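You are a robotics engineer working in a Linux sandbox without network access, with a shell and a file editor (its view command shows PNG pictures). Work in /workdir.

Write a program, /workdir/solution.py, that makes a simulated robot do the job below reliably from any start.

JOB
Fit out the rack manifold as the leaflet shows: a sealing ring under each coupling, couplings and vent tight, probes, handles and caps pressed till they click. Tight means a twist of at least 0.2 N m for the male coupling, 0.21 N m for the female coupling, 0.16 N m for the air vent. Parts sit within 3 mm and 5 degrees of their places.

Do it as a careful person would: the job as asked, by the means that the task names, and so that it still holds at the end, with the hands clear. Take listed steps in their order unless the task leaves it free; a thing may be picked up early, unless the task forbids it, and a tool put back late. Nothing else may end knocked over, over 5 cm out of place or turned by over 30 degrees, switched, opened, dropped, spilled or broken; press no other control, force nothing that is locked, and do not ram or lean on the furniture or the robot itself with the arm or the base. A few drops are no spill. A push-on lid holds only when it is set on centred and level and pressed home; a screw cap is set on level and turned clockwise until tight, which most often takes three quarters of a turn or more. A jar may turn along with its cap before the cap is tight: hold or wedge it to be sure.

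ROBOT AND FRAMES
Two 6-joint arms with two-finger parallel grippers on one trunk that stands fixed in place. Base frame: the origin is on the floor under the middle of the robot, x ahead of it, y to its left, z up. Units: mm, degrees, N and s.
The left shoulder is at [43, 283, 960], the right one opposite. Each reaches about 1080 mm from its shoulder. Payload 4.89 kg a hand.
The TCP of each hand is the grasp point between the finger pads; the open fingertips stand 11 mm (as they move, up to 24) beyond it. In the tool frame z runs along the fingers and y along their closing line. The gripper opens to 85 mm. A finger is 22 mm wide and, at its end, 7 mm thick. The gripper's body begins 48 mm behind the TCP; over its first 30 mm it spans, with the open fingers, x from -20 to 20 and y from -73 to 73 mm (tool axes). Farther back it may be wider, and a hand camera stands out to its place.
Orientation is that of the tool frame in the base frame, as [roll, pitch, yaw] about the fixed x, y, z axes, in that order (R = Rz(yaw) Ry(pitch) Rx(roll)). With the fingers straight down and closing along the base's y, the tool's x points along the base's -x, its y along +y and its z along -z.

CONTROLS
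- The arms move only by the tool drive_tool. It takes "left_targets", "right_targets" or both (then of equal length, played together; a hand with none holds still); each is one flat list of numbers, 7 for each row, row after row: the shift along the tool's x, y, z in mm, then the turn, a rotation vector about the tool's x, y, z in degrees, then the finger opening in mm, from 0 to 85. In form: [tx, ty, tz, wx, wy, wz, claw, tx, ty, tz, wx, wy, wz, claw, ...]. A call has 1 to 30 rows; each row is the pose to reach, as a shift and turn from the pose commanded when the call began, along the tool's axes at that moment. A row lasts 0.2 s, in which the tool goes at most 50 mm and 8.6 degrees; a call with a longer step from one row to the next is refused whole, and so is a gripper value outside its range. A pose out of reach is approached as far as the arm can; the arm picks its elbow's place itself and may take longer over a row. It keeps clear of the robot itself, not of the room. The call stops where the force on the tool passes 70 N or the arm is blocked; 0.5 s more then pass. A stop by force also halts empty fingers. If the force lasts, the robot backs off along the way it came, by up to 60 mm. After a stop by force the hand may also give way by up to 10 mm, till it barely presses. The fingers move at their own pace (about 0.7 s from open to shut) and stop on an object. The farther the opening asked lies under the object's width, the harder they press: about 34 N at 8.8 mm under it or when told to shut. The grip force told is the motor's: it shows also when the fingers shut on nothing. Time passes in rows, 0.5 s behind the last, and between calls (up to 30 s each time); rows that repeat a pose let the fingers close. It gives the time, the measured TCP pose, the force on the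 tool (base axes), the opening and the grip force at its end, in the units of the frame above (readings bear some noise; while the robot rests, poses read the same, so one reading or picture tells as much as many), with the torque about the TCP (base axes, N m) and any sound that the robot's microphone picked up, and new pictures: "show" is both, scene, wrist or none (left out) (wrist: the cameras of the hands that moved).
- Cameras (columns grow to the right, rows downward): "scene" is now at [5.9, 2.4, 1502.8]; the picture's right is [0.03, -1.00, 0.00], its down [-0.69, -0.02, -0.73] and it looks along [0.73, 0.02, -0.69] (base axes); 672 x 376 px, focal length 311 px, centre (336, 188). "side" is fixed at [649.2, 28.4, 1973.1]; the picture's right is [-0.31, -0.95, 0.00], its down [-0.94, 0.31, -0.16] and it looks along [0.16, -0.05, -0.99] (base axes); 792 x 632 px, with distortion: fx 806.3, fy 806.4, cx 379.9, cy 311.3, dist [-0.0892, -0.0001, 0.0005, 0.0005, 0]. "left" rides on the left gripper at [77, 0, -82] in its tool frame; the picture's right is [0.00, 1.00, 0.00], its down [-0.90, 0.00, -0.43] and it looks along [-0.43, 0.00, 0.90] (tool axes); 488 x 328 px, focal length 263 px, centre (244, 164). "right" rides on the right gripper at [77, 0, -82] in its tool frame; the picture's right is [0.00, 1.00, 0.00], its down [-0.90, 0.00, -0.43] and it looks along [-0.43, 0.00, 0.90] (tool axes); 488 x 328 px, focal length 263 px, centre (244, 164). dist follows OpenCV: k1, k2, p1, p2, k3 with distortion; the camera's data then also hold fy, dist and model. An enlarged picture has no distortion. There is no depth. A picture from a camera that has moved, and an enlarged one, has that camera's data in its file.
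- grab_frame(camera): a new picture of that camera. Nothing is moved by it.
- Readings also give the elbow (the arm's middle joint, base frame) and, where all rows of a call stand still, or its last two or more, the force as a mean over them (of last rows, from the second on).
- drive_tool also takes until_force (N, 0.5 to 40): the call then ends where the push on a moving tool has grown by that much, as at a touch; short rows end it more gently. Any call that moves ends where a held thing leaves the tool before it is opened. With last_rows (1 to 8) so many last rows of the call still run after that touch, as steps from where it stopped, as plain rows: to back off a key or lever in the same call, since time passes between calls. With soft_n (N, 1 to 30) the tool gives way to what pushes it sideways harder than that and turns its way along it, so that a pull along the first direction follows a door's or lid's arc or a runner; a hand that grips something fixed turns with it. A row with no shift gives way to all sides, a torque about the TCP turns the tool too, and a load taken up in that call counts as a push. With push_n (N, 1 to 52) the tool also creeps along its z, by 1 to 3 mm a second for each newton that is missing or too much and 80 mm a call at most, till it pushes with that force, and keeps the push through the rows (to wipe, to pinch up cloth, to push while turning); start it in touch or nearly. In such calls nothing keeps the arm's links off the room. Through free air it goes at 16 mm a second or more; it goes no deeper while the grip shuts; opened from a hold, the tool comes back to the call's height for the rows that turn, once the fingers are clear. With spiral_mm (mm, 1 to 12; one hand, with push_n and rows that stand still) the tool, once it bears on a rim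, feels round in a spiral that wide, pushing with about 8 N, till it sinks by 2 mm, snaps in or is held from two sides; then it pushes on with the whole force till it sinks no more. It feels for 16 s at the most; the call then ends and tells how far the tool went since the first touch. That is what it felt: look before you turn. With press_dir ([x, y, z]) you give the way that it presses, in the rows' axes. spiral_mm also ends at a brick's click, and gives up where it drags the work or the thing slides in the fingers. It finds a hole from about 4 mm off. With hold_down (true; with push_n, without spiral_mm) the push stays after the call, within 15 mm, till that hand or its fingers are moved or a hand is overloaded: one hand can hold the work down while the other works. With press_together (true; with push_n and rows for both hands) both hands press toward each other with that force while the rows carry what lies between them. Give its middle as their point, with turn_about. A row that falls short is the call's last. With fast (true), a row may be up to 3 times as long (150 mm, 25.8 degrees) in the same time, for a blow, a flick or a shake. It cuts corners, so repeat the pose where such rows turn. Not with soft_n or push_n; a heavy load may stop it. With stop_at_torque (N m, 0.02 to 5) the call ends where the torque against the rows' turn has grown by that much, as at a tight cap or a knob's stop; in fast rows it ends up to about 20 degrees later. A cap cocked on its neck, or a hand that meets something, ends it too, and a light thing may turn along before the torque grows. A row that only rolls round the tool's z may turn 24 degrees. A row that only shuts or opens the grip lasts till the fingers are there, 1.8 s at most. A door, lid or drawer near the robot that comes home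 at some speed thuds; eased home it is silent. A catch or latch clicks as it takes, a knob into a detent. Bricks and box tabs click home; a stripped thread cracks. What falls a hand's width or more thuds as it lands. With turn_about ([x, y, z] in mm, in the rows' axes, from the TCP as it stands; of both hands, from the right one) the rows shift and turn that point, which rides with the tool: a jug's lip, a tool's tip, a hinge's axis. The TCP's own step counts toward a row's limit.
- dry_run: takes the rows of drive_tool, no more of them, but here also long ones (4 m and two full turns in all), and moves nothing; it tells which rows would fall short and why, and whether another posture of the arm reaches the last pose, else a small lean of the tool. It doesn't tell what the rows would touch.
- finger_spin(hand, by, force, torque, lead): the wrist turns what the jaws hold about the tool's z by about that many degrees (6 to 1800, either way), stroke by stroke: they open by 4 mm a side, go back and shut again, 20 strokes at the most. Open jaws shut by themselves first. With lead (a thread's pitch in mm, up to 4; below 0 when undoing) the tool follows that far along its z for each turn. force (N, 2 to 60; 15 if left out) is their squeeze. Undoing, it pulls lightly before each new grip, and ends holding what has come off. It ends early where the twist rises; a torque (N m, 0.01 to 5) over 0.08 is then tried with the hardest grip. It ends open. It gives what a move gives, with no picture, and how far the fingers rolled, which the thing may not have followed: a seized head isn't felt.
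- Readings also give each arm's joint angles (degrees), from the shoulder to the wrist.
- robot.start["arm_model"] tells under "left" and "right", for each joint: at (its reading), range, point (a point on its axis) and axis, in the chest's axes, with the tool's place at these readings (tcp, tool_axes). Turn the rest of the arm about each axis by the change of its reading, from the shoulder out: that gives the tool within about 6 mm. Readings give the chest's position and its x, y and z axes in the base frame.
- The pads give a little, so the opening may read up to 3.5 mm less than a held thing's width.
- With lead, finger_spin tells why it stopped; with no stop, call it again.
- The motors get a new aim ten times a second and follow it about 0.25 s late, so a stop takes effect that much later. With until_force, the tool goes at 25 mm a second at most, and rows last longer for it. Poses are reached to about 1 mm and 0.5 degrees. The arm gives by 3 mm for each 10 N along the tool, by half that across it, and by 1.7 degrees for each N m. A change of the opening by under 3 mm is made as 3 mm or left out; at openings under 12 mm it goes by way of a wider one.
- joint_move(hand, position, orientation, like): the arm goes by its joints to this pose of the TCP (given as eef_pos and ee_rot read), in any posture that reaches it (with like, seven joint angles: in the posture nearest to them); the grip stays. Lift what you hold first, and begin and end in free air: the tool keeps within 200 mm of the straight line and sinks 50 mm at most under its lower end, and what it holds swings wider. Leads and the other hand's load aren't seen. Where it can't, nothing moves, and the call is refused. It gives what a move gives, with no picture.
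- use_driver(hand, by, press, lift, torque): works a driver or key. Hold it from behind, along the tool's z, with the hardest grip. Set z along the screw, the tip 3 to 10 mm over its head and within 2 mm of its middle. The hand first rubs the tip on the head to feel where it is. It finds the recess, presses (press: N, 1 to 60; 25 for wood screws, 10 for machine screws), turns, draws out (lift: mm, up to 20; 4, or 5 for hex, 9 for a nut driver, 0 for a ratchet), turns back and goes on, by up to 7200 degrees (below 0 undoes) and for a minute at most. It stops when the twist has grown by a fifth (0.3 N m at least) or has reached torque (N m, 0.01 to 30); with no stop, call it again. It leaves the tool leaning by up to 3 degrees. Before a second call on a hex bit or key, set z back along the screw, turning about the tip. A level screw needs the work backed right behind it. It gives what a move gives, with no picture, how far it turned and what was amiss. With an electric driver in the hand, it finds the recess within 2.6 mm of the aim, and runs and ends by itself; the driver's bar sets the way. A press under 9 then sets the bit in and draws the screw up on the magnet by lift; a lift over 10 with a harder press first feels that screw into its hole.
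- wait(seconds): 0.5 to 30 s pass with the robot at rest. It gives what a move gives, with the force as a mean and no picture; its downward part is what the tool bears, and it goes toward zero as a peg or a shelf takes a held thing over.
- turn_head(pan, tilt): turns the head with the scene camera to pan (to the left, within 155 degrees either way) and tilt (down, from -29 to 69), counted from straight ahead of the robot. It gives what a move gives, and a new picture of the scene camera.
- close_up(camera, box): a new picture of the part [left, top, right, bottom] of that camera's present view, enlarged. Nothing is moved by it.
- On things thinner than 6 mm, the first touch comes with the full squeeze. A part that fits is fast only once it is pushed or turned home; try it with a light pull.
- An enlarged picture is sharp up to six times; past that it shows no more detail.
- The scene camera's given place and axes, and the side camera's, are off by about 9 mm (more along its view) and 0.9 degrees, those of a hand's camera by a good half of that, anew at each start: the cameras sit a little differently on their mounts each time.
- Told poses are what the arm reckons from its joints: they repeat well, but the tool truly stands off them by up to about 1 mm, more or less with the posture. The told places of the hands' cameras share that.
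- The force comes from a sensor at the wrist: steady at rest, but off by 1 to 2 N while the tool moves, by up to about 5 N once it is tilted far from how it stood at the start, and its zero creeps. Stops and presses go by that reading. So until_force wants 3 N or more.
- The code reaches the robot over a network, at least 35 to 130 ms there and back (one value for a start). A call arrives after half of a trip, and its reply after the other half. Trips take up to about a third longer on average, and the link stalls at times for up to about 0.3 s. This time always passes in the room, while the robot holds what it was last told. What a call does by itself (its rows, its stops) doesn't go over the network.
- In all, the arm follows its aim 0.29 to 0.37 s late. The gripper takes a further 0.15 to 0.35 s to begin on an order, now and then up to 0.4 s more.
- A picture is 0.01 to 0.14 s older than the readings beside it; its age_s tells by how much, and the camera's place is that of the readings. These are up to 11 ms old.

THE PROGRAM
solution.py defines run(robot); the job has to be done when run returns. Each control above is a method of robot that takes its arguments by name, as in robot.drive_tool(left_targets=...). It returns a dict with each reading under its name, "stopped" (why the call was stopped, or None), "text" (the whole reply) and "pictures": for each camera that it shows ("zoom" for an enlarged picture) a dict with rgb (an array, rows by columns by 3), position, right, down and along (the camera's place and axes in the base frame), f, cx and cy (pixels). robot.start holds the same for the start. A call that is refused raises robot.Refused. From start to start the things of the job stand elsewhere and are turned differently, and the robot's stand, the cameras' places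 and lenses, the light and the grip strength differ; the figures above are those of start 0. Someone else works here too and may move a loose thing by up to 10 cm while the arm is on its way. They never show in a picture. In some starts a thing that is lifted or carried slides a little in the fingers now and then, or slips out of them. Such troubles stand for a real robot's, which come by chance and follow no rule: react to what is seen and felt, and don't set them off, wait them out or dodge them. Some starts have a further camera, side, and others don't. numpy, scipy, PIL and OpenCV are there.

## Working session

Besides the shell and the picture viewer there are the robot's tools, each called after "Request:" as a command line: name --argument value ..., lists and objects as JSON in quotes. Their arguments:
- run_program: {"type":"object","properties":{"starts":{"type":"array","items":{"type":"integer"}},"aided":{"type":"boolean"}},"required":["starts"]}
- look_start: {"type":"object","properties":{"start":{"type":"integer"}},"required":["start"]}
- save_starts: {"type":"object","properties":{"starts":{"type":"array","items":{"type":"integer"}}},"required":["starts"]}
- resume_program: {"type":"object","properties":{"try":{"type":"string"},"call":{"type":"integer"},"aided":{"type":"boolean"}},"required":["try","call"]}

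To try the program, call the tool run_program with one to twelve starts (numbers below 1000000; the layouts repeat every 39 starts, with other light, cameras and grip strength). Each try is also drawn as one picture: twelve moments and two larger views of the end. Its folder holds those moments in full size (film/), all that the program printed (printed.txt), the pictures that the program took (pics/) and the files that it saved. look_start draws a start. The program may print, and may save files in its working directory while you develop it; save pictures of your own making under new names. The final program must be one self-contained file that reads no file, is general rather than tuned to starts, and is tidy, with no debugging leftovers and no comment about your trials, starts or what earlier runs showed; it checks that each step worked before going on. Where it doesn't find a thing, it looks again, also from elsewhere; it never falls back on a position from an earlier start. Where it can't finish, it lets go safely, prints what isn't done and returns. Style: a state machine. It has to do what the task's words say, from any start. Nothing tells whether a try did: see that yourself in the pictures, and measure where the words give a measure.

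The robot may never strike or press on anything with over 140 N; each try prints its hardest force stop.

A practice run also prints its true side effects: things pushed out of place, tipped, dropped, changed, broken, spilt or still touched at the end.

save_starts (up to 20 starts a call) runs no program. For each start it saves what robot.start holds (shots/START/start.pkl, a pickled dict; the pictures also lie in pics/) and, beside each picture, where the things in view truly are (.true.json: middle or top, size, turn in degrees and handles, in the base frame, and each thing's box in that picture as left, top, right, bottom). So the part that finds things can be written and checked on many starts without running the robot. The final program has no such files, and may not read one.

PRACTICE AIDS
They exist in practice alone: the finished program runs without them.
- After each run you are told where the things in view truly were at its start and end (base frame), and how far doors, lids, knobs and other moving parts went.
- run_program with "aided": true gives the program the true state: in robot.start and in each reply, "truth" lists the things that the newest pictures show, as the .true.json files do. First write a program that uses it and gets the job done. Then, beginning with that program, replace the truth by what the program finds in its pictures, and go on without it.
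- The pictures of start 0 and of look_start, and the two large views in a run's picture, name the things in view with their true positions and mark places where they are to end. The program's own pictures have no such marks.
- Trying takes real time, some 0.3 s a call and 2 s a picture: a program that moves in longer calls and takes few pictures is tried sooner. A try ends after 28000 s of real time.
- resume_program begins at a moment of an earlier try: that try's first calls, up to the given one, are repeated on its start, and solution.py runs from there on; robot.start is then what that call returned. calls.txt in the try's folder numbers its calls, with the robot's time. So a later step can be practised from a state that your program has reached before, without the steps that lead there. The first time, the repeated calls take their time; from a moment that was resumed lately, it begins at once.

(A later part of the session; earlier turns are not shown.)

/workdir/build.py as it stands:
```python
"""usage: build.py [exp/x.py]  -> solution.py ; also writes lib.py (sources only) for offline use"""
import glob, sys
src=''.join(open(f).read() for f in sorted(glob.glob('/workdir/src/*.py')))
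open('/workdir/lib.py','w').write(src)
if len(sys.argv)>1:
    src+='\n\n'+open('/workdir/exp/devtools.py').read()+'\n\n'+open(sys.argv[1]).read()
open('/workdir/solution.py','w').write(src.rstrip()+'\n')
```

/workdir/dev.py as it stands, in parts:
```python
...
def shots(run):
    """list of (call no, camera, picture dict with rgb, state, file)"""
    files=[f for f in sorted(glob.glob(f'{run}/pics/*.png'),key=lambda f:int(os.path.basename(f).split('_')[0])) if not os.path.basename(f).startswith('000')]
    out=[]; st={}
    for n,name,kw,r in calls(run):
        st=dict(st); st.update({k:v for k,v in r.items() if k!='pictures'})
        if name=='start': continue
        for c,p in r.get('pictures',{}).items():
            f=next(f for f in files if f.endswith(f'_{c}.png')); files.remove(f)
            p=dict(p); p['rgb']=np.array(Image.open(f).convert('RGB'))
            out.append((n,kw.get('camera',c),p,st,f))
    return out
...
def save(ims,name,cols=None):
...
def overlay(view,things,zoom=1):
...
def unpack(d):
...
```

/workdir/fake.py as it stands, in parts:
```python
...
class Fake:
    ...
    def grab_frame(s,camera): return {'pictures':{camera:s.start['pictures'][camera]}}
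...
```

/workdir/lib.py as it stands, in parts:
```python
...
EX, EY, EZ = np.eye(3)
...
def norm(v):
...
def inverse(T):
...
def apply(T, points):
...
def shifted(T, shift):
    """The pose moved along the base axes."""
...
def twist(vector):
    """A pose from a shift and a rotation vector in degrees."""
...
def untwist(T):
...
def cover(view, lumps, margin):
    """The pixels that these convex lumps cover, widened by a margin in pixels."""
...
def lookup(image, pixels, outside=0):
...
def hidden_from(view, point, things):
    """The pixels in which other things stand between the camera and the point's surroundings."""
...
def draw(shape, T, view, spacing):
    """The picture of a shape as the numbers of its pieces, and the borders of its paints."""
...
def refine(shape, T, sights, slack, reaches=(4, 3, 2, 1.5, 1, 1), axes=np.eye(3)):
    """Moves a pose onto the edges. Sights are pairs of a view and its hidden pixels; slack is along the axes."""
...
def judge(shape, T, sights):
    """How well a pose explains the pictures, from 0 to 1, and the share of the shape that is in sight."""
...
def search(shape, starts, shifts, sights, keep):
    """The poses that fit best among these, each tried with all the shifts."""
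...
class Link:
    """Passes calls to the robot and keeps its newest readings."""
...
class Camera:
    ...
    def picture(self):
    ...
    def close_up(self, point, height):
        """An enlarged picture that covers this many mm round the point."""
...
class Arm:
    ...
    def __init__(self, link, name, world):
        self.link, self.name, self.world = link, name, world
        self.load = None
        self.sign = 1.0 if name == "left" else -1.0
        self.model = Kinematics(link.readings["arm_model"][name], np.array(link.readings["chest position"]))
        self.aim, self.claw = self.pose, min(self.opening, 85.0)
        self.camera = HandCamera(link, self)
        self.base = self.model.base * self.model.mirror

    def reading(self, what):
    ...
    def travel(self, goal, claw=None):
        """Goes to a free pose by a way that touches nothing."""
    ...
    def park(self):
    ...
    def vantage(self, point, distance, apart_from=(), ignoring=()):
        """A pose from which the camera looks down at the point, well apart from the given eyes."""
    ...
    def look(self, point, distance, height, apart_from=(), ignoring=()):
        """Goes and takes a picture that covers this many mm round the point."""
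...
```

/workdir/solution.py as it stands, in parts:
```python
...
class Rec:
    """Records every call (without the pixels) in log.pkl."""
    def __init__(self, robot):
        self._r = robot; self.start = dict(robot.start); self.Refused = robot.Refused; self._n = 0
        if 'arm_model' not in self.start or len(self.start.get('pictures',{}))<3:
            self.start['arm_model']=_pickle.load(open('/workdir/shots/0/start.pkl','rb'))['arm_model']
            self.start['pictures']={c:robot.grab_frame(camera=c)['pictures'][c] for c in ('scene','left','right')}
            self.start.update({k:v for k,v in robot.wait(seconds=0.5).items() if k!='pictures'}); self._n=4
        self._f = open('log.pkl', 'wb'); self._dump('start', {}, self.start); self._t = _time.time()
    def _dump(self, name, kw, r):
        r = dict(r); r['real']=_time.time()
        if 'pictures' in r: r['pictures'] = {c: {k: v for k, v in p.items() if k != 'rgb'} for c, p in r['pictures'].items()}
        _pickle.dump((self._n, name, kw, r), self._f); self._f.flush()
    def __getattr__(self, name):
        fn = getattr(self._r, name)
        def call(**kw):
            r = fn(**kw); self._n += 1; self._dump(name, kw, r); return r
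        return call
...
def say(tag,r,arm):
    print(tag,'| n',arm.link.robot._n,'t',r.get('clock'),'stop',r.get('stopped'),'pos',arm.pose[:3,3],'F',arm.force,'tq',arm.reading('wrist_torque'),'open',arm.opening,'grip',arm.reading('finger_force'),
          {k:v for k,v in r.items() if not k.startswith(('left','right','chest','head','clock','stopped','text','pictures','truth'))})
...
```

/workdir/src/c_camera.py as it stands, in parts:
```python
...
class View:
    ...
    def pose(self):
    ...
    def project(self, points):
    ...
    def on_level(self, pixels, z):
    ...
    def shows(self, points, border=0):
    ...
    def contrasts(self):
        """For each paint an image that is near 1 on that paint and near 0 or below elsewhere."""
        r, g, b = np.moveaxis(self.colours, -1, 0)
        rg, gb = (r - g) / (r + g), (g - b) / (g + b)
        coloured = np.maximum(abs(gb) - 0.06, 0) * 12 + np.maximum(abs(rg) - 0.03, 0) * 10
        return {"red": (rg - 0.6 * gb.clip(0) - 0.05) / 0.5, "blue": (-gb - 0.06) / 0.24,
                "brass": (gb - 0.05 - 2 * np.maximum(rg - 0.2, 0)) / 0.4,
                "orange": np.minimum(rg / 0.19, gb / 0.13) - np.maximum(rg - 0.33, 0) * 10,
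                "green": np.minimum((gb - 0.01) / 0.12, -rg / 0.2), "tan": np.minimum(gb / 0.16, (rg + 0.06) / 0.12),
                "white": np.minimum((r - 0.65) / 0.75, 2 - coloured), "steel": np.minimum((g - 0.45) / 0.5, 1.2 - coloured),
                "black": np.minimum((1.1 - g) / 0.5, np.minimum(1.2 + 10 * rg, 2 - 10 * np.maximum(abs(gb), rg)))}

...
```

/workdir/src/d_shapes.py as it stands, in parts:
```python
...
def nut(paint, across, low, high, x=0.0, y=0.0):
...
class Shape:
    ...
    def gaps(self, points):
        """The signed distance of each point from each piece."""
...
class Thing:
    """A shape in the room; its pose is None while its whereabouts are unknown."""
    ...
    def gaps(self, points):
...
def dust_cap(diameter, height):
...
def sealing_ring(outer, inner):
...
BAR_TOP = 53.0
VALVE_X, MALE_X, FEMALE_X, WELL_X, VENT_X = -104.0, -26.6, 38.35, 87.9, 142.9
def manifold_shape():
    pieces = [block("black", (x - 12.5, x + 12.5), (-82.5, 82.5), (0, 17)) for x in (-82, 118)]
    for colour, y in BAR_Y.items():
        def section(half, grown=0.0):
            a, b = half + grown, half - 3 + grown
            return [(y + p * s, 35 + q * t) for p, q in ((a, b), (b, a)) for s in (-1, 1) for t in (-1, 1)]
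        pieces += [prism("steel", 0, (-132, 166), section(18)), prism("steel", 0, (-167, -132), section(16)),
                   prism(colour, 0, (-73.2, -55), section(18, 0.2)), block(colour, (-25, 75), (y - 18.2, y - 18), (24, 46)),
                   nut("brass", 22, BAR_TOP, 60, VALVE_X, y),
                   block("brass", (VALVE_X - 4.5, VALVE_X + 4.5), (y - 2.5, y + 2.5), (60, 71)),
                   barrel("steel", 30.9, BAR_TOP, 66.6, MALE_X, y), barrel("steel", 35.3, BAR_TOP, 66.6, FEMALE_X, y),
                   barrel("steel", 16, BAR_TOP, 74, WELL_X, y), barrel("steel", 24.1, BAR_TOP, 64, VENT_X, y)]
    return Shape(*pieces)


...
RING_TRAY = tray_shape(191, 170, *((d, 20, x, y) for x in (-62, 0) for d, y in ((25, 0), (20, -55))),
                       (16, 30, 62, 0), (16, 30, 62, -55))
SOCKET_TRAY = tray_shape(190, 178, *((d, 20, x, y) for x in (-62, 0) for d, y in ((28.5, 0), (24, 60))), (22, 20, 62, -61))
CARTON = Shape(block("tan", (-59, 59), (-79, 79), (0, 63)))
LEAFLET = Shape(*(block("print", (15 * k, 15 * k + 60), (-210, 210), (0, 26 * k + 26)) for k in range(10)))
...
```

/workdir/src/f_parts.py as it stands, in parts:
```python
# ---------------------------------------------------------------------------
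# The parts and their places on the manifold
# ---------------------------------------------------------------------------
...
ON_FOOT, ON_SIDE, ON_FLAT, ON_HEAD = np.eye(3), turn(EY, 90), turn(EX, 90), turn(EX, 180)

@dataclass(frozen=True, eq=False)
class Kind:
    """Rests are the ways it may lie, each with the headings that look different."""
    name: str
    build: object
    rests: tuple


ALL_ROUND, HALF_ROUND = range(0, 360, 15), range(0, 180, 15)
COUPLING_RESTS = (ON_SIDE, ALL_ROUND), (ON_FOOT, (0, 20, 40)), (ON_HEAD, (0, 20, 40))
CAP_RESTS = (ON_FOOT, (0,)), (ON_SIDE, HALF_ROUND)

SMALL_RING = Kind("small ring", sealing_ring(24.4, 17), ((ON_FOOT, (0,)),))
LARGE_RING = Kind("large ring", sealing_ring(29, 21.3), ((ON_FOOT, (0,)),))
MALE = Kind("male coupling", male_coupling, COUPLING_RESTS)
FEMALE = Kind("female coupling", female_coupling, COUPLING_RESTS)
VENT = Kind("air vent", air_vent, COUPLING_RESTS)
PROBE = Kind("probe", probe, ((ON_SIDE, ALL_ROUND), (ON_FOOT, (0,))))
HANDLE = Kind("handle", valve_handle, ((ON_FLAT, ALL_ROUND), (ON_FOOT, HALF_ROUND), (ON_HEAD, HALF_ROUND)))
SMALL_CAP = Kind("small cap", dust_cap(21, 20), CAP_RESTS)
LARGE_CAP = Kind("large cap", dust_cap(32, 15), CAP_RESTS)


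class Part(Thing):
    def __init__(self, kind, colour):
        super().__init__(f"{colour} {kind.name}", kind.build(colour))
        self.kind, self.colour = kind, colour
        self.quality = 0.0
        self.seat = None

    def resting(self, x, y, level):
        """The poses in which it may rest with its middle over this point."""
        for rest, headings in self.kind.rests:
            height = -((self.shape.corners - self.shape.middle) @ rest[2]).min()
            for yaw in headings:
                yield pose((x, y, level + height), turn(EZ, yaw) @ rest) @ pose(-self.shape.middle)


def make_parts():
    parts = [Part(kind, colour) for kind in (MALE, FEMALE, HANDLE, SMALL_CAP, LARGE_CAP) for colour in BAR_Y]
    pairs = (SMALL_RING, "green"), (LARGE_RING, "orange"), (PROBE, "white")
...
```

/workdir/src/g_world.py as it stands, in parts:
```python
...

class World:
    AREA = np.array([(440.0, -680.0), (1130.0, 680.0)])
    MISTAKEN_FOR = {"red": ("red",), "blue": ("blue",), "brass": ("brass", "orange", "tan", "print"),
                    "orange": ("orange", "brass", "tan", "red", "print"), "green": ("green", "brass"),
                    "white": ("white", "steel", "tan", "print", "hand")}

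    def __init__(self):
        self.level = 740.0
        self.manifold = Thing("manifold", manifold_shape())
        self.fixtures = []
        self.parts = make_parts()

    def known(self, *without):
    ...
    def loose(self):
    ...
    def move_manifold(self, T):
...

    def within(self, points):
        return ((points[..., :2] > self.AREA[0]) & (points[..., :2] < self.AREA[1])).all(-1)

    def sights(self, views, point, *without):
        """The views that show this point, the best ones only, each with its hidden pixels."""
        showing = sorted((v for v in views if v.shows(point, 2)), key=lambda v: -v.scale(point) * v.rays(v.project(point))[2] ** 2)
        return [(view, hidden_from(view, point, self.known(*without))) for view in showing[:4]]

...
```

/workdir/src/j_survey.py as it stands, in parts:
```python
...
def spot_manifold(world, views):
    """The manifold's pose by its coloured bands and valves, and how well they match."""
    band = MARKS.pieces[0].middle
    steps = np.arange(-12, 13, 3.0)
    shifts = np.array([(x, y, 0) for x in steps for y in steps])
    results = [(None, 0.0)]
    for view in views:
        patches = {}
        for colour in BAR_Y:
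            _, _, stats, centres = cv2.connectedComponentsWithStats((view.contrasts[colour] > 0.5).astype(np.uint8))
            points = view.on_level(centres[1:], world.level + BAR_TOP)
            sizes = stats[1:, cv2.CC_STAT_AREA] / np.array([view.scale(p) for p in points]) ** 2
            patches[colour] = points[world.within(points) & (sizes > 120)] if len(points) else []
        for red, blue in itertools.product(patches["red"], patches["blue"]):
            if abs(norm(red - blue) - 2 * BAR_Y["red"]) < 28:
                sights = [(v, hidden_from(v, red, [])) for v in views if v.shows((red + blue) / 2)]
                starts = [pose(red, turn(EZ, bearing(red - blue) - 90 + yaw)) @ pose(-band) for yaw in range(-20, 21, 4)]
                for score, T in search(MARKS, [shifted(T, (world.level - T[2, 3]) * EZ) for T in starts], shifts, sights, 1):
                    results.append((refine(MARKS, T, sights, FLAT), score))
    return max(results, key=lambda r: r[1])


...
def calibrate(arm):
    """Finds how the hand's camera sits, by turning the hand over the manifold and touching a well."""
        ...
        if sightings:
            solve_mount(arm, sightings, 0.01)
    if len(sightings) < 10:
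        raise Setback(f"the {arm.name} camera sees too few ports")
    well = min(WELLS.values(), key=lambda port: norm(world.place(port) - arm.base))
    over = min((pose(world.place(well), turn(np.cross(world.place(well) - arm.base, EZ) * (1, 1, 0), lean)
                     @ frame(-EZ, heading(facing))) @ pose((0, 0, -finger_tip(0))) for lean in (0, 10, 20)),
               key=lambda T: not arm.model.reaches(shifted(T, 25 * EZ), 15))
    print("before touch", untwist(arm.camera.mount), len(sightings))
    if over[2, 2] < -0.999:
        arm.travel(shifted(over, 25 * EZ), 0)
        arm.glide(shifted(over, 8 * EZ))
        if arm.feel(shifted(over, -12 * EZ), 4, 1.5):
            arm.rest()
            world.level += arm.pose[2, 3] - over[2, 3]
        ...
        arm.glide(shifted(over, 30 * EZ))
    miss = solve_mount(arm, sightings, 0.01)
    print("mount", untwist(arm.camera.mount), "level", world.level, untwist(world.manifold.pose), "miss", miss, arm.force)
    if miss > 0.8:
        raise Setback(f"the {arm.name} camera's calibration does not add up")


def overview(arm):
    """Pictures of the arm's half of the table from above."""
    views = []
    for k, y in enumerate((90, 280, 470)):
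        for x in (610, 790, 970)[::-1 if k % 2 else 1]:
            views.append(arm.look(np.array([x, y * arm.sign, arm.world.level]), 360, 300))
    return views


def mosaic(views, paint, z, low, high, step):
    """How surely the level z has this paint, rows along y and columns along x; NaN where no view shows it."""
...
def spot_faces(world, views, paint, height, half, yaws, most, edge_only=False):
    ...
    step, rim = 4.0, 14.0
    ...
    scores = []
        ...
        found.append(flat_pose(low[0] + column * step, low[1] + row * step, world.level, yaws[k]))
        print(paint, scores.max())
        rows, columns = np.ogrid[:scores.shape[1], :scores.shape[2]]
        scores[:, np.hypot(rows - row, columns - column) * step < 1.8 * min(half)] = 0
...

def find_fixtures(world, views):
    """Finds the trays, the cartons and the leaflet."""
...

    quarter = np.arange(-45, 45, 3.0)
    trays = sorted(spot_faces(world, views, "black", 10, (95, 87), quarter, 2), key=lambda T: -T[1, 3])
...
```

```bash
cd /workdir && python3 - <<'E'
import re
def sub(f,a,b,n=1):
    s=open(f).read(); assert a in s,(f,a); open(f,'w').write(s.replace(a,b) if n==0 else s.replace(a,b,n))
sub('src/d_shapes.py','nut("brass", 22, BAR_TOP, 60, VALVE_X, y)','nut("brass", 21, BAR_TOP, 59, VALVE_X, y)',0)
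sub('src/d_shapes.py','(y - 2.5, y + 2.5), (60, 71))','(y - 2.5, y + 2.5), (59, 71))')
sub('src/c_camera.py','''                "black": np.minimum(''','''                "table": np.minimum(-rg / 0.12, 2 - 14 * abs(gb)),
                "black": np.minimum(''')
s=open('src/f_parts.py').read()
a=s.index('@dataclass(frozen=True, eq=False)\nclass Kind'); b=s.index('class Part(Thing)')
s=s[:a]+'''@dataclass(frozen=True, eq=False)
class Hold:
    """A patch by which two pads can take a part; on a round section it is a line, good from all sides."""
    width: float
    across: np.ndarray
    middle: tuple
    half: tuple
    cost: float = 0.0
    is_round: bool = False


def section(diameter, low, high, cost=0.0):
    return Hold(diameter, EY, (0, 0, (low + high) / 2), (0, 0, (high - low) / 2), cost, True)


def end_faces(length, radius):
    return Hold(length, EZ, (0, 0, length / 2), (radius, radius, 0), 3.0)


@dataclass(frozen=True, eq=False)
class Kind:
    """Rests are the ways it may lie, each with the headings that look different.

    It is fitted by its first hold, taken from above with the fingertips at the height tips.
    """
    name: str
    build: object
    rests: tuple
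    tips: float
    holds: tuple


ALL_ROUND, HALF_ROUND = range(0, 360, 15), range(0, 180, 15)
COUPLING_RESTS = (ON_SIDE, ALL_ROUND), (ON_FOOT, (0, 20, 40)), (ON_HEAD, (0, 20, 40))
CAP_RESTS = (ON_FOOT, (0,)), (ON_SIDE, HALF_ROUND)
HANDLE_RESTS = (ON_FLAT, ALL_ROUND), (ON_FOOT, HALF_ROUND), (ON_HEAD, HALF_ROUND)

SMALL_RING = Kind("small ring", sealing_ring(24.4, 17), ((ON_FOOT, (0,)),), -0.7, (section(24.4, 0, 2.8),))
LARGE_RING = Kind("large ring", sealing_ring(29, 21.3), ((ON_FOOT, (0,)),), -0.7, (section(29, 0, 2.8),))
MALE = Kind("male coupling", male_coupling, COUPLING_RESTS, 27.0,
            (section(22, 25, 37), section(12, 37, 56), section(16.4, 1, 11, 2), end_faces(57, 4)))
FEMALE = Kind("female coupling", female_coupling, COUPLING_RESTS, 28.0,
              (section(28.6, 26, 47), section(24.6, 48, 60, 1), section(20.6, 1, 11, 2), end_faces(61, 8)))
VENT = Kind("air vent", air_vent, COUPLING_RESTS, 30.0, (section(32, 20.5, 53.5), end_faces(63.5, 4)))
PROBE = Kind("probe", probe, ((ON_SIDE, ALL_ROUND), (ON_FOOT, (0,))), 26.0,
             (section(18, 20, 45), section(12, 46, 55, 1), end_faces(55, 3)))
HANDLE = Kind("handle", valve_handle, HANDLE_RESTS, 3.0,
              (Hold(15, EY, (0, 0, 6.2), (11, 0, 6)), Hold(50, EX, (0, 0, 17), (0, 3.7, 4)),
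               Hold(20, EZ, (0, 0, 10), (8, 5, 0), 2)))
SMALL_CAP = Kind("small cap", dust_cap(21, 20), CAP_RESTS, 6.0, (section(21, 0.5, 19.5), end_faces(20, 8)))
LARGE_CAP = Kind("large cap", dust_cap(32, 15), CAP_RESTS, 3.0, (section(32, 0.5, 14.5), end_faces(15, 12)))


'''+s[b:]
open('src/f_parts.py','w').write(s)

s=open('src/g_world.py').read()
a=s.index('    def sights(self')
s=s[:a]+'''    def on_table(self, points, margin):
        return (points[..., :2] @ self.table[:, :2].T + self.table[:, 2] < -margin).all(-1)

    def sights(self, views, point, *without):
        """The views that show this point best, one for each eye, each with its hidden pixels."""
        def worth(view):
            centred = 1 - (abs(view.project(point) / view.size * 2 - 1) ** 4).max()
            return view.scale(point) * centred
        best = {tuple(np.round(v.eye / 20)): v for v in sorted((v for v in views if v.shows(point, 2)), key=worth)}
        return [(view, hidden_from(view, point, self.known(*without))) for view in sorted(best.values(), key=worth)[::-1][:3]]

    def settle(self, part, start, sights, thorough=False):
        """The part's best pose near this one, how good it is and how much of it is in sight."""
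        lean = 2 if part.kind in RINGS else 18 if len(sights) > 1 else 6
        slack = (8, 8, 6 if len(sights) > 1 else 2, lean, lean, 25)
        pivot = pose(apply(start, part.shape.middle))
        tilts = [(0, 0)] + [(a, b) for a in (-22, 0, 22) for b in (-22, 0, 22) if thorough and (a or b)]
        results = []
        for a, b in tilts:
            T = pivot @ twist([0, 0, 2 * bool(a or b), a, b, 0]) @ inverse(pivot) @ start
            T = refine(part.shape, T, sights, slack)
            quality, seen = judge(part.shape, T, sights)
            sunk = self.level - apply(T, part.shape.corners)[:, 2].min()
            results.append((T, quality - 0.05 * max(sunk - 1.5, 0) - 0.01 * bool(a or b), seen))
        return max(results, key=lambda r: r[1])

    def confirm(self, views):
        """Measures the loose parts that two of these views should show; those that have gone become unknown."""
        for part in self.loose():
            sights = self.sights(views, part.middle, part) if part.pose is not None else []
            sights = [sight for sight in sights if judge(part.shape, part.pose, [sight])[1] > 0.6]
            if sights:
                T, quality, _ = self.settle(part, part.pose, sights)
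                if quality < max(0.4, part.quality - 0.2):
                    part.pose, part.quality = None, 0.0
                elif len(sights) > 1:
                    part.pose, part.quality = T, quality
                    yield part

    def strays(self, view, colour):
        """The patches of a colour that no known thing accounts for, as (size in mm2, place, pixels)."""
        lumps = [apply(t.pose, p.corners) for t in self.known() + view.gripper for p in t.shape.pieces
                 if p.paint in self.MISTAKEN_FOR[colour]]
        scale = view.scale(view.on_level(view.size / 2, self.level))
        mask = (view.contrasts[colour] > 0.6) & ~cover(view, lumps, 2 + 3 * scale)
        count, labels, stats, centres = cv2.connectedComponentsWithStats(mask.astype(np.uint8))
        found = []
        for k in range(1, count):
            point = view.on_level(centres[k], self.level + 14)
            size = stats[k, cv2.CC_STAT_AREA] / view.scale(point) ** 2
            if 60 < size < 4000 and self.on_table(point, 0):
                found.append((size, point, np.argwhere(labels == k)[:, ::-1].astype(np.float32)))
        return found

    def levels_under(self, view, pixel):
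        """The heights on which a part at this pixel may rest, from the lowest up."""
        heights = np.arange(self.level + 80, self.level, -1.0)
        points = np.array([view.on_level(pixel, z + 4) - 4 * EZ for z in heights])
        inside = self.gaps(points, [self.manifold] + self.fixtures) < 0.5
        top = heights[inside.argmax()] if inside.any() else self.level
        return sorted({self.level, top} | ({self.level + 10, self.level + 20} if 5 < top - self.level < 25 else set()))

    def identify(self, views, view, pixels, parts):
        """The part and pose that best explain a patch, as (quality, part, pose)."""
        levels = self.levels_under(view, pixels.mean(0))
        centre = view.on_level(pixels.mean(0), levels[-1] + 6)
        outline = cv2.convexHull(pixels)
        reach = np.ptp(pixels, axis=0).max() / view.scale(centre) / 2 + 3
        steps = np.arange(-reach, reach, 2.2)
        shifts = np.array([(x, y, 0) for x in steps for y in steps])
        margin = -2.5 * view.scale(centre)
        shifts = shifts[[cv2.pointPolygonTest(outline, tuple(p), True) > margin for p in view.project(centre + shifts)]]
        sights, results = self.sights(views, centre), []
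        for part in parts if sights else []:
            starts = []
            for level in levels:
                for T in part.resting(0, 0, level):
                    middle = view.on_level(pixels.mean(0), apply(T, part.shape.middle)[2])
                    starts.append(shifted(T, middle * (1, 1, 0)))
            fits = [self.settle(part, start, sights) for score, start in search(part.shape, starts, shifts, sights[:2], 3)
                    if score > 0.12]
            if fits:
                T, quality, seen = max(fits, key=lambda fit: fit[1])
                if 0.25 < quality < 0.7:
                    T, quality, seen = self.settle(part, T, sights, True)
                explained = (lookup(draw(part.shape, T, view, 9)[0], pixels) > 0).mean()
                results.append((quality * min(seen / 0.6, 1), explained, part, T))
        if DEBUG: print('  identify', centre, [(p.name, round(q, 2), round(e, 2)) for q, e, p, T in results])
        quality, _, part, T = max(results, key=lambda r: r[0] * (0.3 + r[1]), default=(0.0, 0.0, None, None))
        return quality, part, T

    def take_stock(self, views):
        """Brings the loose parts up to date with these close views."""
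        settled = list(self.confirm(views))
        for colour in self.MISTAKEN_FOR:
            tried = []
            while open_parts := [p for p in self.loose() if p.colour == colour and p not in settled]:
                patches = [(size, point, view, pixels) for view in views for size, point, pixels in self.strays(view, colour)
                           if all(norm(point - p) > 14 for p in tried) and view.shows(point, 20 * view.scale(point))
                           and len(self.sights(views, point)) > 1]
                if not patches:
                    break
                _, point, view, pixels = max(patches, key=lambda patch: patch[0])
                open_parts.sort(key=lambda p: 0.0 if p.pose is None else norm(p.middle - point), reverse=True)
                quality, part, T = self.identify(views, view, pixels, list({p.kind: p for p in open_parts}.values()))
                if part is not None and quality > (0.4 if part.pose is None else 0.55):
                    part.pose, part.quality = T, quality
                    settled.append(part)
                else:
                    tried.append(point)
'''
s=s.replace('''        self.fixtures = []
''','''        self.fixtures = []
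        self.table = ConvexHull(list(itertools.product(*self.AREA.T))).equations
''').replace('''    def within(self, points):
        return ((points[..., :2] > self.AREA[0]) & (points[..., :2] < self.AREA[1])).all(-1)

''','').replace('AREA = np.array([(440.0, -680.0), (1130.0, 680.0)])','AREA = np.array([(400.0, -720.0), (1160.0, 720.0)])')
s=s.replace('class World:','DEBUG = False\n\n\nclass World:')
open('src/g_world.py','w').write(s)
sub('src/f_parts.py','''

class Part(Thing)''','''RINGS = SMALL_RING, LARGE_RING


class Part(Thing)''')
sub('src/j_survey.py','world.within(points)','world.on_table(points, 0)')
sub('src/j_survey.py','''            views.append(arm.look(np.array([x, y * arm.sign, arm.world.level]), 360, 300))''','''            views.append(arm.look(np.array([x, middle + y * arm.sign, arm.world.level]), 370, 330))''')
sub('src/j_survey.py','''    views = []
    for k, y in enumerate((90, 280, 470)):''','''    views, middle = [], np.clip(arm.world.manifold.middle[1], -130, 130)
    for k, y in enumerate((90, 290, 490)):''')
sub('src/j_survey.py','''        print(paint, scores.max())
''','')
sub('src/j_survey.py','''    quarter = np.arange''','''    rows, columns = np.nonzero(ndimage.binary_opening(mosaic(views, "table", world.level, *world.AREA, 5.0) > 0.5, iterations=3))
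    world.table = ConvexHull(world.AREA[0] + 5.0 * np.c_[columns, rows]).equations
    quarter = np.arange''')
sub('src/j_survey.py','''    print("before touch", untwist(arm.camera.mount), len(sightings))
''','')
sub('src/j_survey.py','''    print("mount", untwist(arm.camera.mount), "level", world.level, untwist(world.manifold.pose), "miss", miss, arm.force)
''','''    arm.sightings = sightings
''')
s=open('src/j_survey.py').read()
s+='''

def inspect(arm, point):
    """Looks closely at a place from two sides and takes stock of the parts there."""
    world, views = arm.world, []
    for _ in range(2):
        arm.travel(arm.vantage(point, 235, [view.eye for view in views[:1]], world.loose()))
        whole = arm.camera.picture()
        spots = [part.middle for part in world.loose() if part.pose is not None and norm(part.middle - point) < 70]
        spots += [spot for colour in world.MISTAKEN_FOR for _, spot, _ in world.strays(whole, colour) if norm(spot - point) < 125]
        taken = []
        for spot in sorted([point] + spots, key=lambda p: norm(p - point))[:9]:
            if whole.shows(spot, 25) and not any(view.shows(spot, 34 * view.scale(spot)) for view in taken):
                taken.append(arm.camera.close_up(spot, 115))
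        views += taken
    world.take_stock(views)
    return views


def leads(world, views):
    """Places where the views show something that may be one of the missing parts, the likeliest first."""
    colours = {part.colour for part in world.loose() if part.pose is None}
    found = [(size, spot, colour) for view in views for colour in colours for size, spot, _ in world.strays(view, colour)]
    votes = [sum(min(size, 300) for size, other, paint in found if paint == colour and norm(other - spot) < 20)
             / max(sum(view.shows(spot, 20) for view in views), 1) for _, spot, colour in found]
    return [found[k][1] for k in np.argsort(votes)[::-1]]
'''
open('src/j_survey.py','w').write(s)
E
cat > exp/devtools.py <<'E'
import pickle as _pickle, time as _time, os as _os
np.set_printoptions(precision=2, suppress=True, linewidth=170)
DEBUG=True
class Rec:
    """Records every call (without the pixels) in log.pkl."""
    def __init__(self, robot, n0=0):
        self._r = robot; self.start = dict(robot.start); self.Refused = robot.Refused; self._n = n0
        if 'arm_model' not in self.start or len(self.start.get('pictures',{}))<3:
            self.start['arm_model']=_pickle.load(open('/workdir/shots/0/start.pkl','rb'))['arm_model']
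            self.start['pictures']={c:robot.grab_frame(camera=c)['pictures'][c] for c in ('scene','left','right')}
            self.start.update({k:v for k,v in robot.wait(seconds=0.5).items() if k!='pictures'}); self._n+=4
        self._f = open('log.pkl', 'wb'); self._dump('start', {}, self.start); self._t = _time.time()
    def _dump(self, name, kw, r):
        r = dict(r); r['real']=_time.time()
        if 'pictures' in r: r['pictures'] = {c: {k: v for k, v in p.items() if k != 'rgb'} for c, p in r['pictures'].items()}
        _pickle.dump((self._n, name, kw, r), self._f); self._f.flush()
    def __getattr__(self, name):
        fn = getattr(self._r, name)
        def call(**kw):
            r = fn(**kw); self._n += 1; self._dump(name, kw, r); return r
        return call
def setup(robot, state=None):
    d=_pickle.load(open(state,'rb')) if state else None
    robot=Rec(robot, d['n'] if d else 0); link=Link(robot); W=World(); arms=Arm(link,'left',W), Arm(link,'right',W)
    if d: restore(d,W,arms)
    return (robot, link, W, *arms)
def restore(d,W,arms=()):
    W.level,W.table=d['level'],d['table']; W.manifold.pose=d['manifold']
    shapes={'ring':RING_TRAY,'socket':SOCKET_TRAY,'carton':CARTON,'leaflet':LEAFLET}
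    W.fixtures=[Thing(n,shapes[s],T) for n,s,T in d['fixtures']]
    for p,v in zip(W.parts,d['parts']): p.__dict__.update(v)
    for a in arms:
        a.camera.mount,a.camera.balance,load,a.aim,a.claw=d[a.name]
        if load is not None: a.load=Thing(W.parts[load[0]].name,W.parts[load[0]].shape,load[1])
def snapshot(W,arms,n=0):
    names={id(RING_TRAY):'ring',id(SOCKET_TRAY):'socket',id(CARTON):'carton',id(LEAFLET):'leaflet'}
    d=dict(n=n,level=W.level,table=W.table,manifold=W.manifold.pose,fixtures=[(f.name,names[id(f.shape)],f.pose) for f in W.fixtures],
           parts=[{k:v for k,v in p.__dict__.items() if k not in('kind','shape')} for p in W.parts])
    for a in arms: d[a.name]=(a.camera.mount,a.camera.balance,a.load and ([p.shape for p in W.parts].index(a.load.shape),a.load.pose),a.aim,a.claw)
    return d
def checkpoint(robot,W,arms,tag=''):
    _pickle.dump(snapshot(W,arms,robot._n),open(f'state{robot._n}.pkl','wb')); print('CHECKPOINT',robot._n,tag,'t',arms[0].link.readings['clock'],'real',round(_time.time()-robot._t))
def say(tag,r,arm):
    print(tag,'| n',arm.link.robot._n,'t',r.get('clock'),'stop',r.get('stopped'),'pos',arm.pose[:3,3],'F',arm.force,'tq',arm.reading('wrist_torque'),'open',arm.opening,'grip',arm.reading('finger_force'),
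          {k:v for k,v in r.items() if not k.startswith(('left','right','chest','head','clock','stopped','text','pictures','truth'))})
def truth(r,name): return [(t['name'],t['centre'],t['yaw'],t['tilt']) for t in r.get('truth',[]) if name in t['name']]
def pack(v): return dict(rgb=v.rgb,told=v.told,mount=v.mount,f=v.f,centre=v.centre,size=v.size,balance=v.balance,gripper=[(t.name,t.pose,[(p.paint,p.corners,p.is_round) for p in t.shape.pieces]) for t in v.gripper])
E
cat > exp/e5.py <<'E'
def run(robot):
    robot,link,W,L,R=setup(robot); t0=_time.time()
    for a in (L,R): a.park()
    head=Camera(link,'scene'); views=[head.close_up(np.array([770,y,790.]),420) for y in (0,)]
    T,score=spot_manifold(W,views); W.move_manifold(T)
    out={'head':[pack(v) for v in views+[head.picture()]],'near':[]}; wide=[]
    for a in (L,R):
        calibrate(a); out[a.name]=[(pack(v),(p.x,p.y,p.z),px) for v,p,px in a.sightings]; out[a.name+'M']=W.manifold.pose
        wide+=overview(a); a.park()
    find_fixtures(W,wide); out['wide']=[pack(v) for v in wide]; out['before']=snapshot(W,(L,R))
    checkpoint(robot,W,(L,R),'overview')
    visited=[]; arm=R
    for k in range(24):
        spots=[p for p in leads(W,wide) if all(norm(p-q)>25 for q in visited)]
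        if not spots: break
        side=lambda p: L if p[1]>W.manifold.middle[1] else R
        spot=min(spots[:8],key=lambda p:(side(p) is not arm,norm(p-arm.aim[:3,3]))); visited.append(spot)
        if side(spot) is not arm: arm.park(); arm=side(spot)
        out['near'].append((spot,[pack(v) for v in inspect(arm,spot)]))
    arm.park()
    checkpoint(robot,W,(L,R),'stock'); out['after']=snapshot(W,(L,R))
    for p in W.parts: print(p.name, None if p.pose is None else (p.middle, p.pose[:3,2], round(float(p.quality),2)))
    _pickle.dump(out,open('survey.pkl','wb'))
E
python3 build.py exp/e5.py && cat > t1.py <<'E'
from dev import *
import time,sys
for s in (0,5,21):
    d=pickle.load(open(f'runs/011_start{s}/survey.pkl','rb'))
    views=[unpack(v) for v in d['views']]
    W=World(); W.level=d['level']; W.move_manifold(d['manifold']); find_fixtures(W,views)
    t=time.time(); l=leads(W,views); print(time.time()-t,len(l),len(W.table))
    out=[]
    for p in l:
        if all(norm(p-q)>25 for q in out): out.append(p)
    print(np.array(out)[:,:2].round().astype(int).tolist())
E
python3 t1.py
```

```text
0.28354549407958984 106 12
[[926, -234], [816, 268], [728, -285], [699, 272], [616, -258], [940, 298], [673, 417], [756, 329], [1043, 63], [679, -118], [762, 279], [698, 334], [939, -130], [828, -201], [977, -379], [935, 209], [919, -71], [845, -292], [1104, -512], [1010, -154], [1042, -123], [1143, -113], [822, -269], [841, -175], [1103, -444], [1049, 37], [1067, 18], [1056, 93], [706, -272], [1039, -172], [1013, -118], [630, -484], [449, -485], [1118, -94], [904, -49], [896, 643], [814, -223], [662, -90]]
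0.377044677734375 141 10
[[782, 151], [979, -146], [960, 100], [659, -164], [747, 261], [702, 192], [928, -401], [600, -305], [917, -170], [676, -78], [1041, 52], [806, -461], [855, -261], [709, -254], [665, -212], [685, 247], [926, 222], [764, 206], [879, -279], [1044, 22], [702, -278], [1067, -133], [1072, -173], [813, -573], [835, -525], [786, -519], [730, -570], [819, 219], [806, 274], [825, -240], [1062, -23], [903, -594], [1043, -3], [1041, -192], [1152, -213], [917, -378], [795, -338], [1044, 92], [746, 11], [744, -66], [649, -79], [1075, -204], [744, -22], [1149, -114], [1065, 60], [1037, -148], [934, -567], [958, -521], [788, -147], [814, -158], [939, -489]]
0.4735291004180908 150 13
[[1023, -207], [940, -261], [746, 258], [1026, -5], [791, 432], [1018, -97], [1135, 193], [1111, -42], [760, -217], [739, 50], [847, 382], [1138, -44], [1130, 166], [844, 436], [755, 197], [705, -24], [763, 110], [864, -306], [903, 513], [826, 559], [1037, 355], [830, 598], [1002, -228], [895, 554], [1152, 135], [509, -271], [784, 379], [1110, -14], [914, -12], [902, -175], [845, -182], [1151, 9], [845, -325], [925, 141], [762, 136], [892, -119], [830, -114], [1135, 224], [962, 153], [734, 299], [964, -243], [880, -284], [1110, 20], [828, 146], [875, 2], [909, 377], [866, 80], [827, 203], [905, 437], [830, -11], [869, 204]]
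```

```bash
cd /workdir && cat > ed.py <<'E'
def sub(f,a,b,n=1):
    f='/workdir/src/'+f if '/' not in f else f
    s=open(f).read(); assert a in s,(f,a); assert n==0 or s.count(a)==1,(f,a,s.count(a)); open(f,'w').write(s.replace(a,b))
def between(f,a,b,new):
    f='/workdir/src/'+f if '/' not in f else f
    s=open(f).read(); i=s.index(a); j=s.index(b,i+1) if b else len(s); open(f,'w').write(s[:i]+new+s[j:])
E
python3 - <<'E'
from ed import *
sub('g_world.py','''            if 60 < size < 4000 and self.on_table(point, 0):''','''            if 60 < size < 4000 and self.on_table(point, 0) and self.gaps(point, tall) > -2:''')
sub('g_world.py','''        found = []
        for k in range(1, count):
            point = view.on_level(centres[k], self.level + 14)''','''        found, tall = [], [fixture for fixture in self.fixtures if fixture.name != "tray"]
        for k in range(1, count):
            point = view.on_level(centres[k], self.level + 14)''')
sub('g_world.py','''"brass": ("brass", "orange", "tan", "print"),''','''"brass": ("brass", "orange", "tan"),''')
sub('g_world.py','''"tan", "red", "print"),''','''"tan", "red"),''')
E
python3 build.py exp/e5.py
```

```text
(no output)
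```

Request:
run_program --starts '[0,15]'

```text
start 0: the program ran to its end; ended at 247 s after 202 calls; force stops 0; side effects: none; picture: runs/012_start0/film.png
truly, at the start (base frame, mm): rack manifold middle [790.0, 17.0, 777.0], turned -90.0 degrees; small sealing ring middle [701.0, 271.0, 761.0], turned -84.0 degrees; large sealing ring middle [695.0, 326.0, 761.0], turned -84.0 degrees; small sealing ring middle [763.0, 278.0, 761.0], turned -84.0 degrees; large sealing ring middle [756.0, 333.0, 761.0], turned -84.0 degrees; male coupling middle [915.0, -64.0, 752.0], turned 124.0 degrees; small dust cap middle [615.0, -246.0, 750.0], turned 22.0 degrees; female coupling middle [842.0, -290.0, 764.0], turned -27.0 degrees; large dust cap middle [976.0, -380.0, 747.0], turned 54.0 degrees; temperature probe middle [937.0, 214.0, 749.0], turned -119.0 degrees; valve handle middle [940.0, 299.0, 747.0], turned -136.0 degrees; male coupling middle [727.0, -285.0, 762.0], turned 163.0 degrees; small dust cap middle [940.0, -131.0, 750.0], turned 136.0 degrees; female coupling middle [831.0, -204.0, 764.0], turned -111.0 degrees; large dust cap middle [925.0, -236.0, 747.0], turned -154.0 degrees; temperature probe middle [821.0, 268.0, 759.0], turned 171.0 degrees
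truly, at the end (base frame, mm): rack manifold middle [790.0, 17.0, 777.0], turned -90.0 degrees; small sealing ring middle [701.0, 271.0, 761.0], turned -84.0 degrees; large sealing ring middle [695.0, 326.0, 761.0], turned -84.0 degrees; small sealing ring middle [763.0, 278.0, 761.0], turned -84.0 degrees; large sealing ring middle [756.0, 333.0, 761.0], turned -84.0 degrees; male coupling middle [915.0, -64.0, 752.0], turned 124.0 degrees; small dust cap middle [615.0, -246.0, 750.0], turned 22.0 degrees; female coupling middle [842.0, -290.0, 764.0], turned -27.0 degrees; large dust cap middle [976.0, -380.0, 747.0], turned 54.0 degrees; temperature probe middle [937.0, 214.0, 749.0], turned -119.0 degrees; valve handle middle [940.0, 299.0, 747.0], turned -136.0 degrees; male coupling middle [727.0, -285.0, 762.0], turned 163.0 degrees; small dust cap middle [940.0, -131.0, 750.0], turned 136.0 degrees; female coupling middle [831.0, -204.0, 764.0], turned -111.0 degrees; large dust cap middle [925.0, -236.0, 747.0], turned -154.0 degrees; temperature probe middle [821.0, 268.0, 759.0], turned 171.0 degrees
ap', np.float64(0.36), np.float64(0.59)), ('blue male coupling', np.float64(0.22), np.float64(0.94)), ('blue female coupling', np.float64(0.09), np.float64(0.77)), ('blue handle', np.float64(0.19), np.float64(0.66)), ('blue large cap', np.float64(0.96), np.float64(1.0))]
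  identify [940.37 298.82 746.07] [('blue large cap', np.float64(0.33), np.float64(0.78)), ('blue small cap', np.float64(0.5), np.float64(0.61)), ('blue female coupling', np.float64(0.07), np.float64(0.97)), ('blue male coupling', np.float64(0.08), np.float64(0.77)), ('blue handle', np.float64(0.81), np.float64(1.0))]
  identify [936.96 209.8  746.07] [('white probe', np.float64(0.67), np.float64(1.0))]
  identify [677.79 423.39 746.07] [('red male coupling', np.float64(0.08), np.float64(0.7)), ('red large cap', np.float64(0.18), np.float64(0.66)), ('red female coupling', np.float64(0.13), np.float64(0.83)), ('red small cap', np.float64(0.33), np.float64(0.48)), ('red handle', np.float64(0.8), np.float64(0.99))]
CHECKPOINT 202 stock t 246.9 real 198
red male coupling (array([ 727.29, -283.83,  761.5 ]), array([-0.95,  0.3 , -0.03]), 0.68)
blue male coupling (array([916.3 , -62.89, 752.96]), array([-0.56,  0.83, -0.1 ]), 0.68)
red female coupling (array([ 830.87, -202.38,  764.03]), array([0.37, 0.93, 0.01]), 0.71)
blue female coupling (array([ 841.37, -289.17,  764.54]), array([-0.88,  0.47,  0.01]), 0.6)
red handle (array([678.62, 422.96, 749.7 ]), array([ 0.07,  0.97, -0.25]), 0.8)
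blue handle (array([941.16, 298.17, 747.58]), array([-0.7 ,  0.72,  0.01]), 0.81)
red small cap (array([ 940.2 , -129.8 ,  750.18]), array([ 0.  , -0.01,  1.  ]), 0.93)
blue small cap (array([ 615.58, -244.69,  750.12]), array([0.  , 0.01, 1.  ]), 0.96)
red large cap (array([ 924.55, -234.25,  747.2 ]), array([-0.01,  0.01,  1.  ]), 0.96)
blue large cap (array([ 975.79, -378.37,  747.1 ]), array([ 0.02, -0.01,  1.  ]), 0.96)
brass air vent (array([ 663.8 , -102.56,  754.22]), array([ 0.95, -0.3 , -0.  ]), 0.67)
green small ring (array([763.63, 277.75, 762.91]), array([0.02, 0.02, 1.  ]), 0.75)
orange large ring (array([757.67, 332.4 , 763.01]), array([ 0.03, -0.  ,  1.  ]), 0.83)
white probe (array([937.72, 212.08, 750.25]), array([-0.47, -0.88,  0.05]), 0.67)
green small ring (array([701.73, 270.87, 762.01]), array([0.07, 0.02, 1.  ]), 0.83)
orange large ring (array([695.38, 325.69, 761.93]), array([ 0.05, -0.01,  1.  ]), 0.88)
white probe (array([821.76, 267.41, 758.97]), array([-0.98,  0.21,  0.01]), 0.57)

start 15: the program ran to its end; ended at 257 s after 223 calls; force stops 0; side effects: none; picture: runs/012_start15/film.png
truly, at the start (base frame, mm): rack manifold middle [790.0, 67.0, 777.0], turned -90.0 degrees; small sealing ring middle [689.0, 309.0, 761.0], turned -98.0 degrees; large sealing ring middle [696.0, 364.0, 761.0], turned -98.0 degrees; small sealing ring middle [750.0, 301.0, 761.0], turned -98.0 degrees; large sealing ring middle [758.0, 355.0, 761.0], turned -98.0 degrees; male coupling middle [925.0, -187.0, 752.0], turned -102.0 degrees; small dust cap middle [946.0, 19.0, 750.0], turned 97.0 degrees; female coupling middle [765.0, -243.0, 764.0], turned 150.0 degrees; large dust cap middle [779.0, -329.0, 754.0],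 turned 71.0 degrees; temperature probe middle [664.0, 106.0, 749.0], turned 1.0 degrees; valve handle middle [948.0, 343.0, 747.0], turned -51.0 degrees; male coupling middle [855.0, -171.0, 762.0], turned -50.0 degrees; small dust cap middle [776.0, -279.0, 760.0], turned 165.0 degrees; female coupling middle [682.0, -320.0, 756.0], turned 124.0 degrees; large dust cap middle [623.0, -138.0, 747.0], turned -116.0 degrees; temperature probe middle [900.0, 238.0, 749.0], turned 131.0 degrees
truly, at the end (base frame, mm): rack manifold middle [790.0, 67.0, 777.0], turned -90.0 degrees; small sealing ring middle [689.0, 309.0, 761.0], turned -98.0 degrees; small sealing ring middle [750.0, 301.0, 761.0], turned -98.0 degrees; large sealing ring middle [758.0, 355.0, 761.0], turned -98.0 degrees; male coupling middle [925.0, -187.0, 752.0], turned -102.0 degrees; small dust cap middle [946.0, 19.0, 750.0], turned 97.0 degrees; female coupling middle [765.0, -243.0, 764.0], turned 150.0 degrees; large dust cap middle [779.0, -329.0, 754.0], turned 71.0 degrees; temperature probe middle [664.0, 106.0, 749.0], turned 1.0 degrees; valve handle middle [948.0, 343.0, 747.0], turned -51.0 degrees; male coupling middle [855.0, -171.0, 762.0], turned -50.0 degrees; small dust cap middle [776.0, -279.0, 760.0], turned 165.0 degrees; female coupling middle [682.0, -320.0, 756.0], turned 124.0 degrees; large dust cap middle [623.0, -138.0, 747.0], turned -116.0 degrees; temperature probe middle [900.0, 238.0, 749.0], turned 131.0 degrees; valve handle middle [630.0, 286.0, 749.0], turned 163.0 degrees

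  identify [806.55 283.02 766.37] []
  identify [724.76 162.74 766.37] []
  identify [713.83 147.06 766.37] []
  identify [945.64  23.37 746.37] [('blue male coupling', np.float64(0.12), np.float64(1.0)), ('blue small cap', np.float64(0.96), np.float64(1.0)), ('blue large cap', np.float64(0.18), np.float64(0.98))]
  identify [861.2  -55.57 766.37] []
  identify [799.81 -44.13 766.37] [('blue handle', np.float64(0.6), np.float64(0.92)), ('blue female coupling', np.float64(0.18), np.float64(1.0)), ('blue male coupling', np.float64(0.34), np.float64(0.89)), ('blue small cap', np.float64(0.59), np.float64(0.79)), ('blue large cap', np.float64(0.49), np.float64(0.92))]
  identify [ 780.16 -327.76  746.37] [('blue small cap', np.float64(0.37), np.float64(0.49)), ('blue handle', np.float64(0.24), np.float64(0.64)), ('blue male coupling', np.float64(0.3), np.float64(0.71)), ('blue female coupling', np.float64(0.22), np.float64(0.96)), ('blue large cap', np.float64(0.91), np.float64(0.98))]
CHECKPOINT 223 stock t 256.6 real 241
red male coupling (array([ 855.89, -169.04,  761.85]), array([ 0.65, -0.76, -0.09]), 0.6)
blue male coupling (array([ 925.37, -185.48,  752.  ]), array([-0.22, -0.97, -0.07]), 0.68)
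red female coupling (array([ 681.9 , -318.35,  756.12]), array([-0.88, -0.45, -0.12]), 0.76)
blue female coupling (array([ 765.25, -241.5 ,  764.71]), array([-0.5 , -0.87,  0.03]), 0.57)
red handle (array([629.98, 284.91, 749.19]), array([ 0.33,  0.94, -0.1 ]), 0.89)
blue handle (array([790.43, -48.27, 763.19]), array([-0.24, -0.09, -0.97]), 0.6)
red small cap (array([ 776.5 , -277.6 ,  760.84]), array([-0.02,  0.09,  1.  ]), 0.76)
blue small cap (array([946.36,  20.83, 750.62]), array([0., 0., 1.]), 0.96)
red large cap (array([ 623.52, -135.84,  747.63]), array([ 0.03, -0.01,  1.  ]), 0.95)
blue large cap (array([ 780.07, -327.66,  754.21]), array([-0.  , -0.48,  0.88]), 0.91)
brass air vent (array([ 920.51, -294.63,  758.36]), array([-0.9 ,  0.33,  0.3 ]), 0.81)
green small ring (array([688.95, 308.78, 762.45]), array([0.04, 0.03, 1.  ]), 0.91)
orange large ring (array([757.23, 354.87, 761.56]), array([ 0.01, -0.03,  1.  ]), 0.89)
white probe (array([674.  , 105.2 , 748.56]), array([-1.  , -0.02,  0.05]), 0.64)
green small ring (array([749.89, 299.9 , 762.79]), array([0.02, 0.01, 1.  ]), 0.86)
orange large ring (array([696.46, 363.21, 762.82]), array([ 0.01, -0.  ,  1.  ]), 0.9)
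white probe (array([899.81, 236.48, 749.52]), array([-0.75, -0.66,  0.01]), 0.69)
```

```bash
cd /workdir && cat > t2.py <<'E'
from dev import *
import sys,lib
exec(open('exp/devtools.py').read())
def load(run):
    d=pickle.load(open(f'runs/{run}/survey.pkl','rb')); W=World(); restore(d['after'],W); return d,W
if __name__=='__main__':
    d,W=load('012_start15')
    V=[unpack(v) for s,vs in d['near'] for v in vs]; ims=[]
    for p in (W.parts[5],W.parts[13],W.parts[0]):
        for v,h in W.sights(V,p.middle,p)[:2]:
            ims.append(overlay(v,[(p.shape,p.pose)]+([(W.manifold.shape,W.manifold.pose)] if p is W.parts[5] else [])))
    save(ims,'m1',2)
E
python3 t2.py
```

```text
(no output)
```

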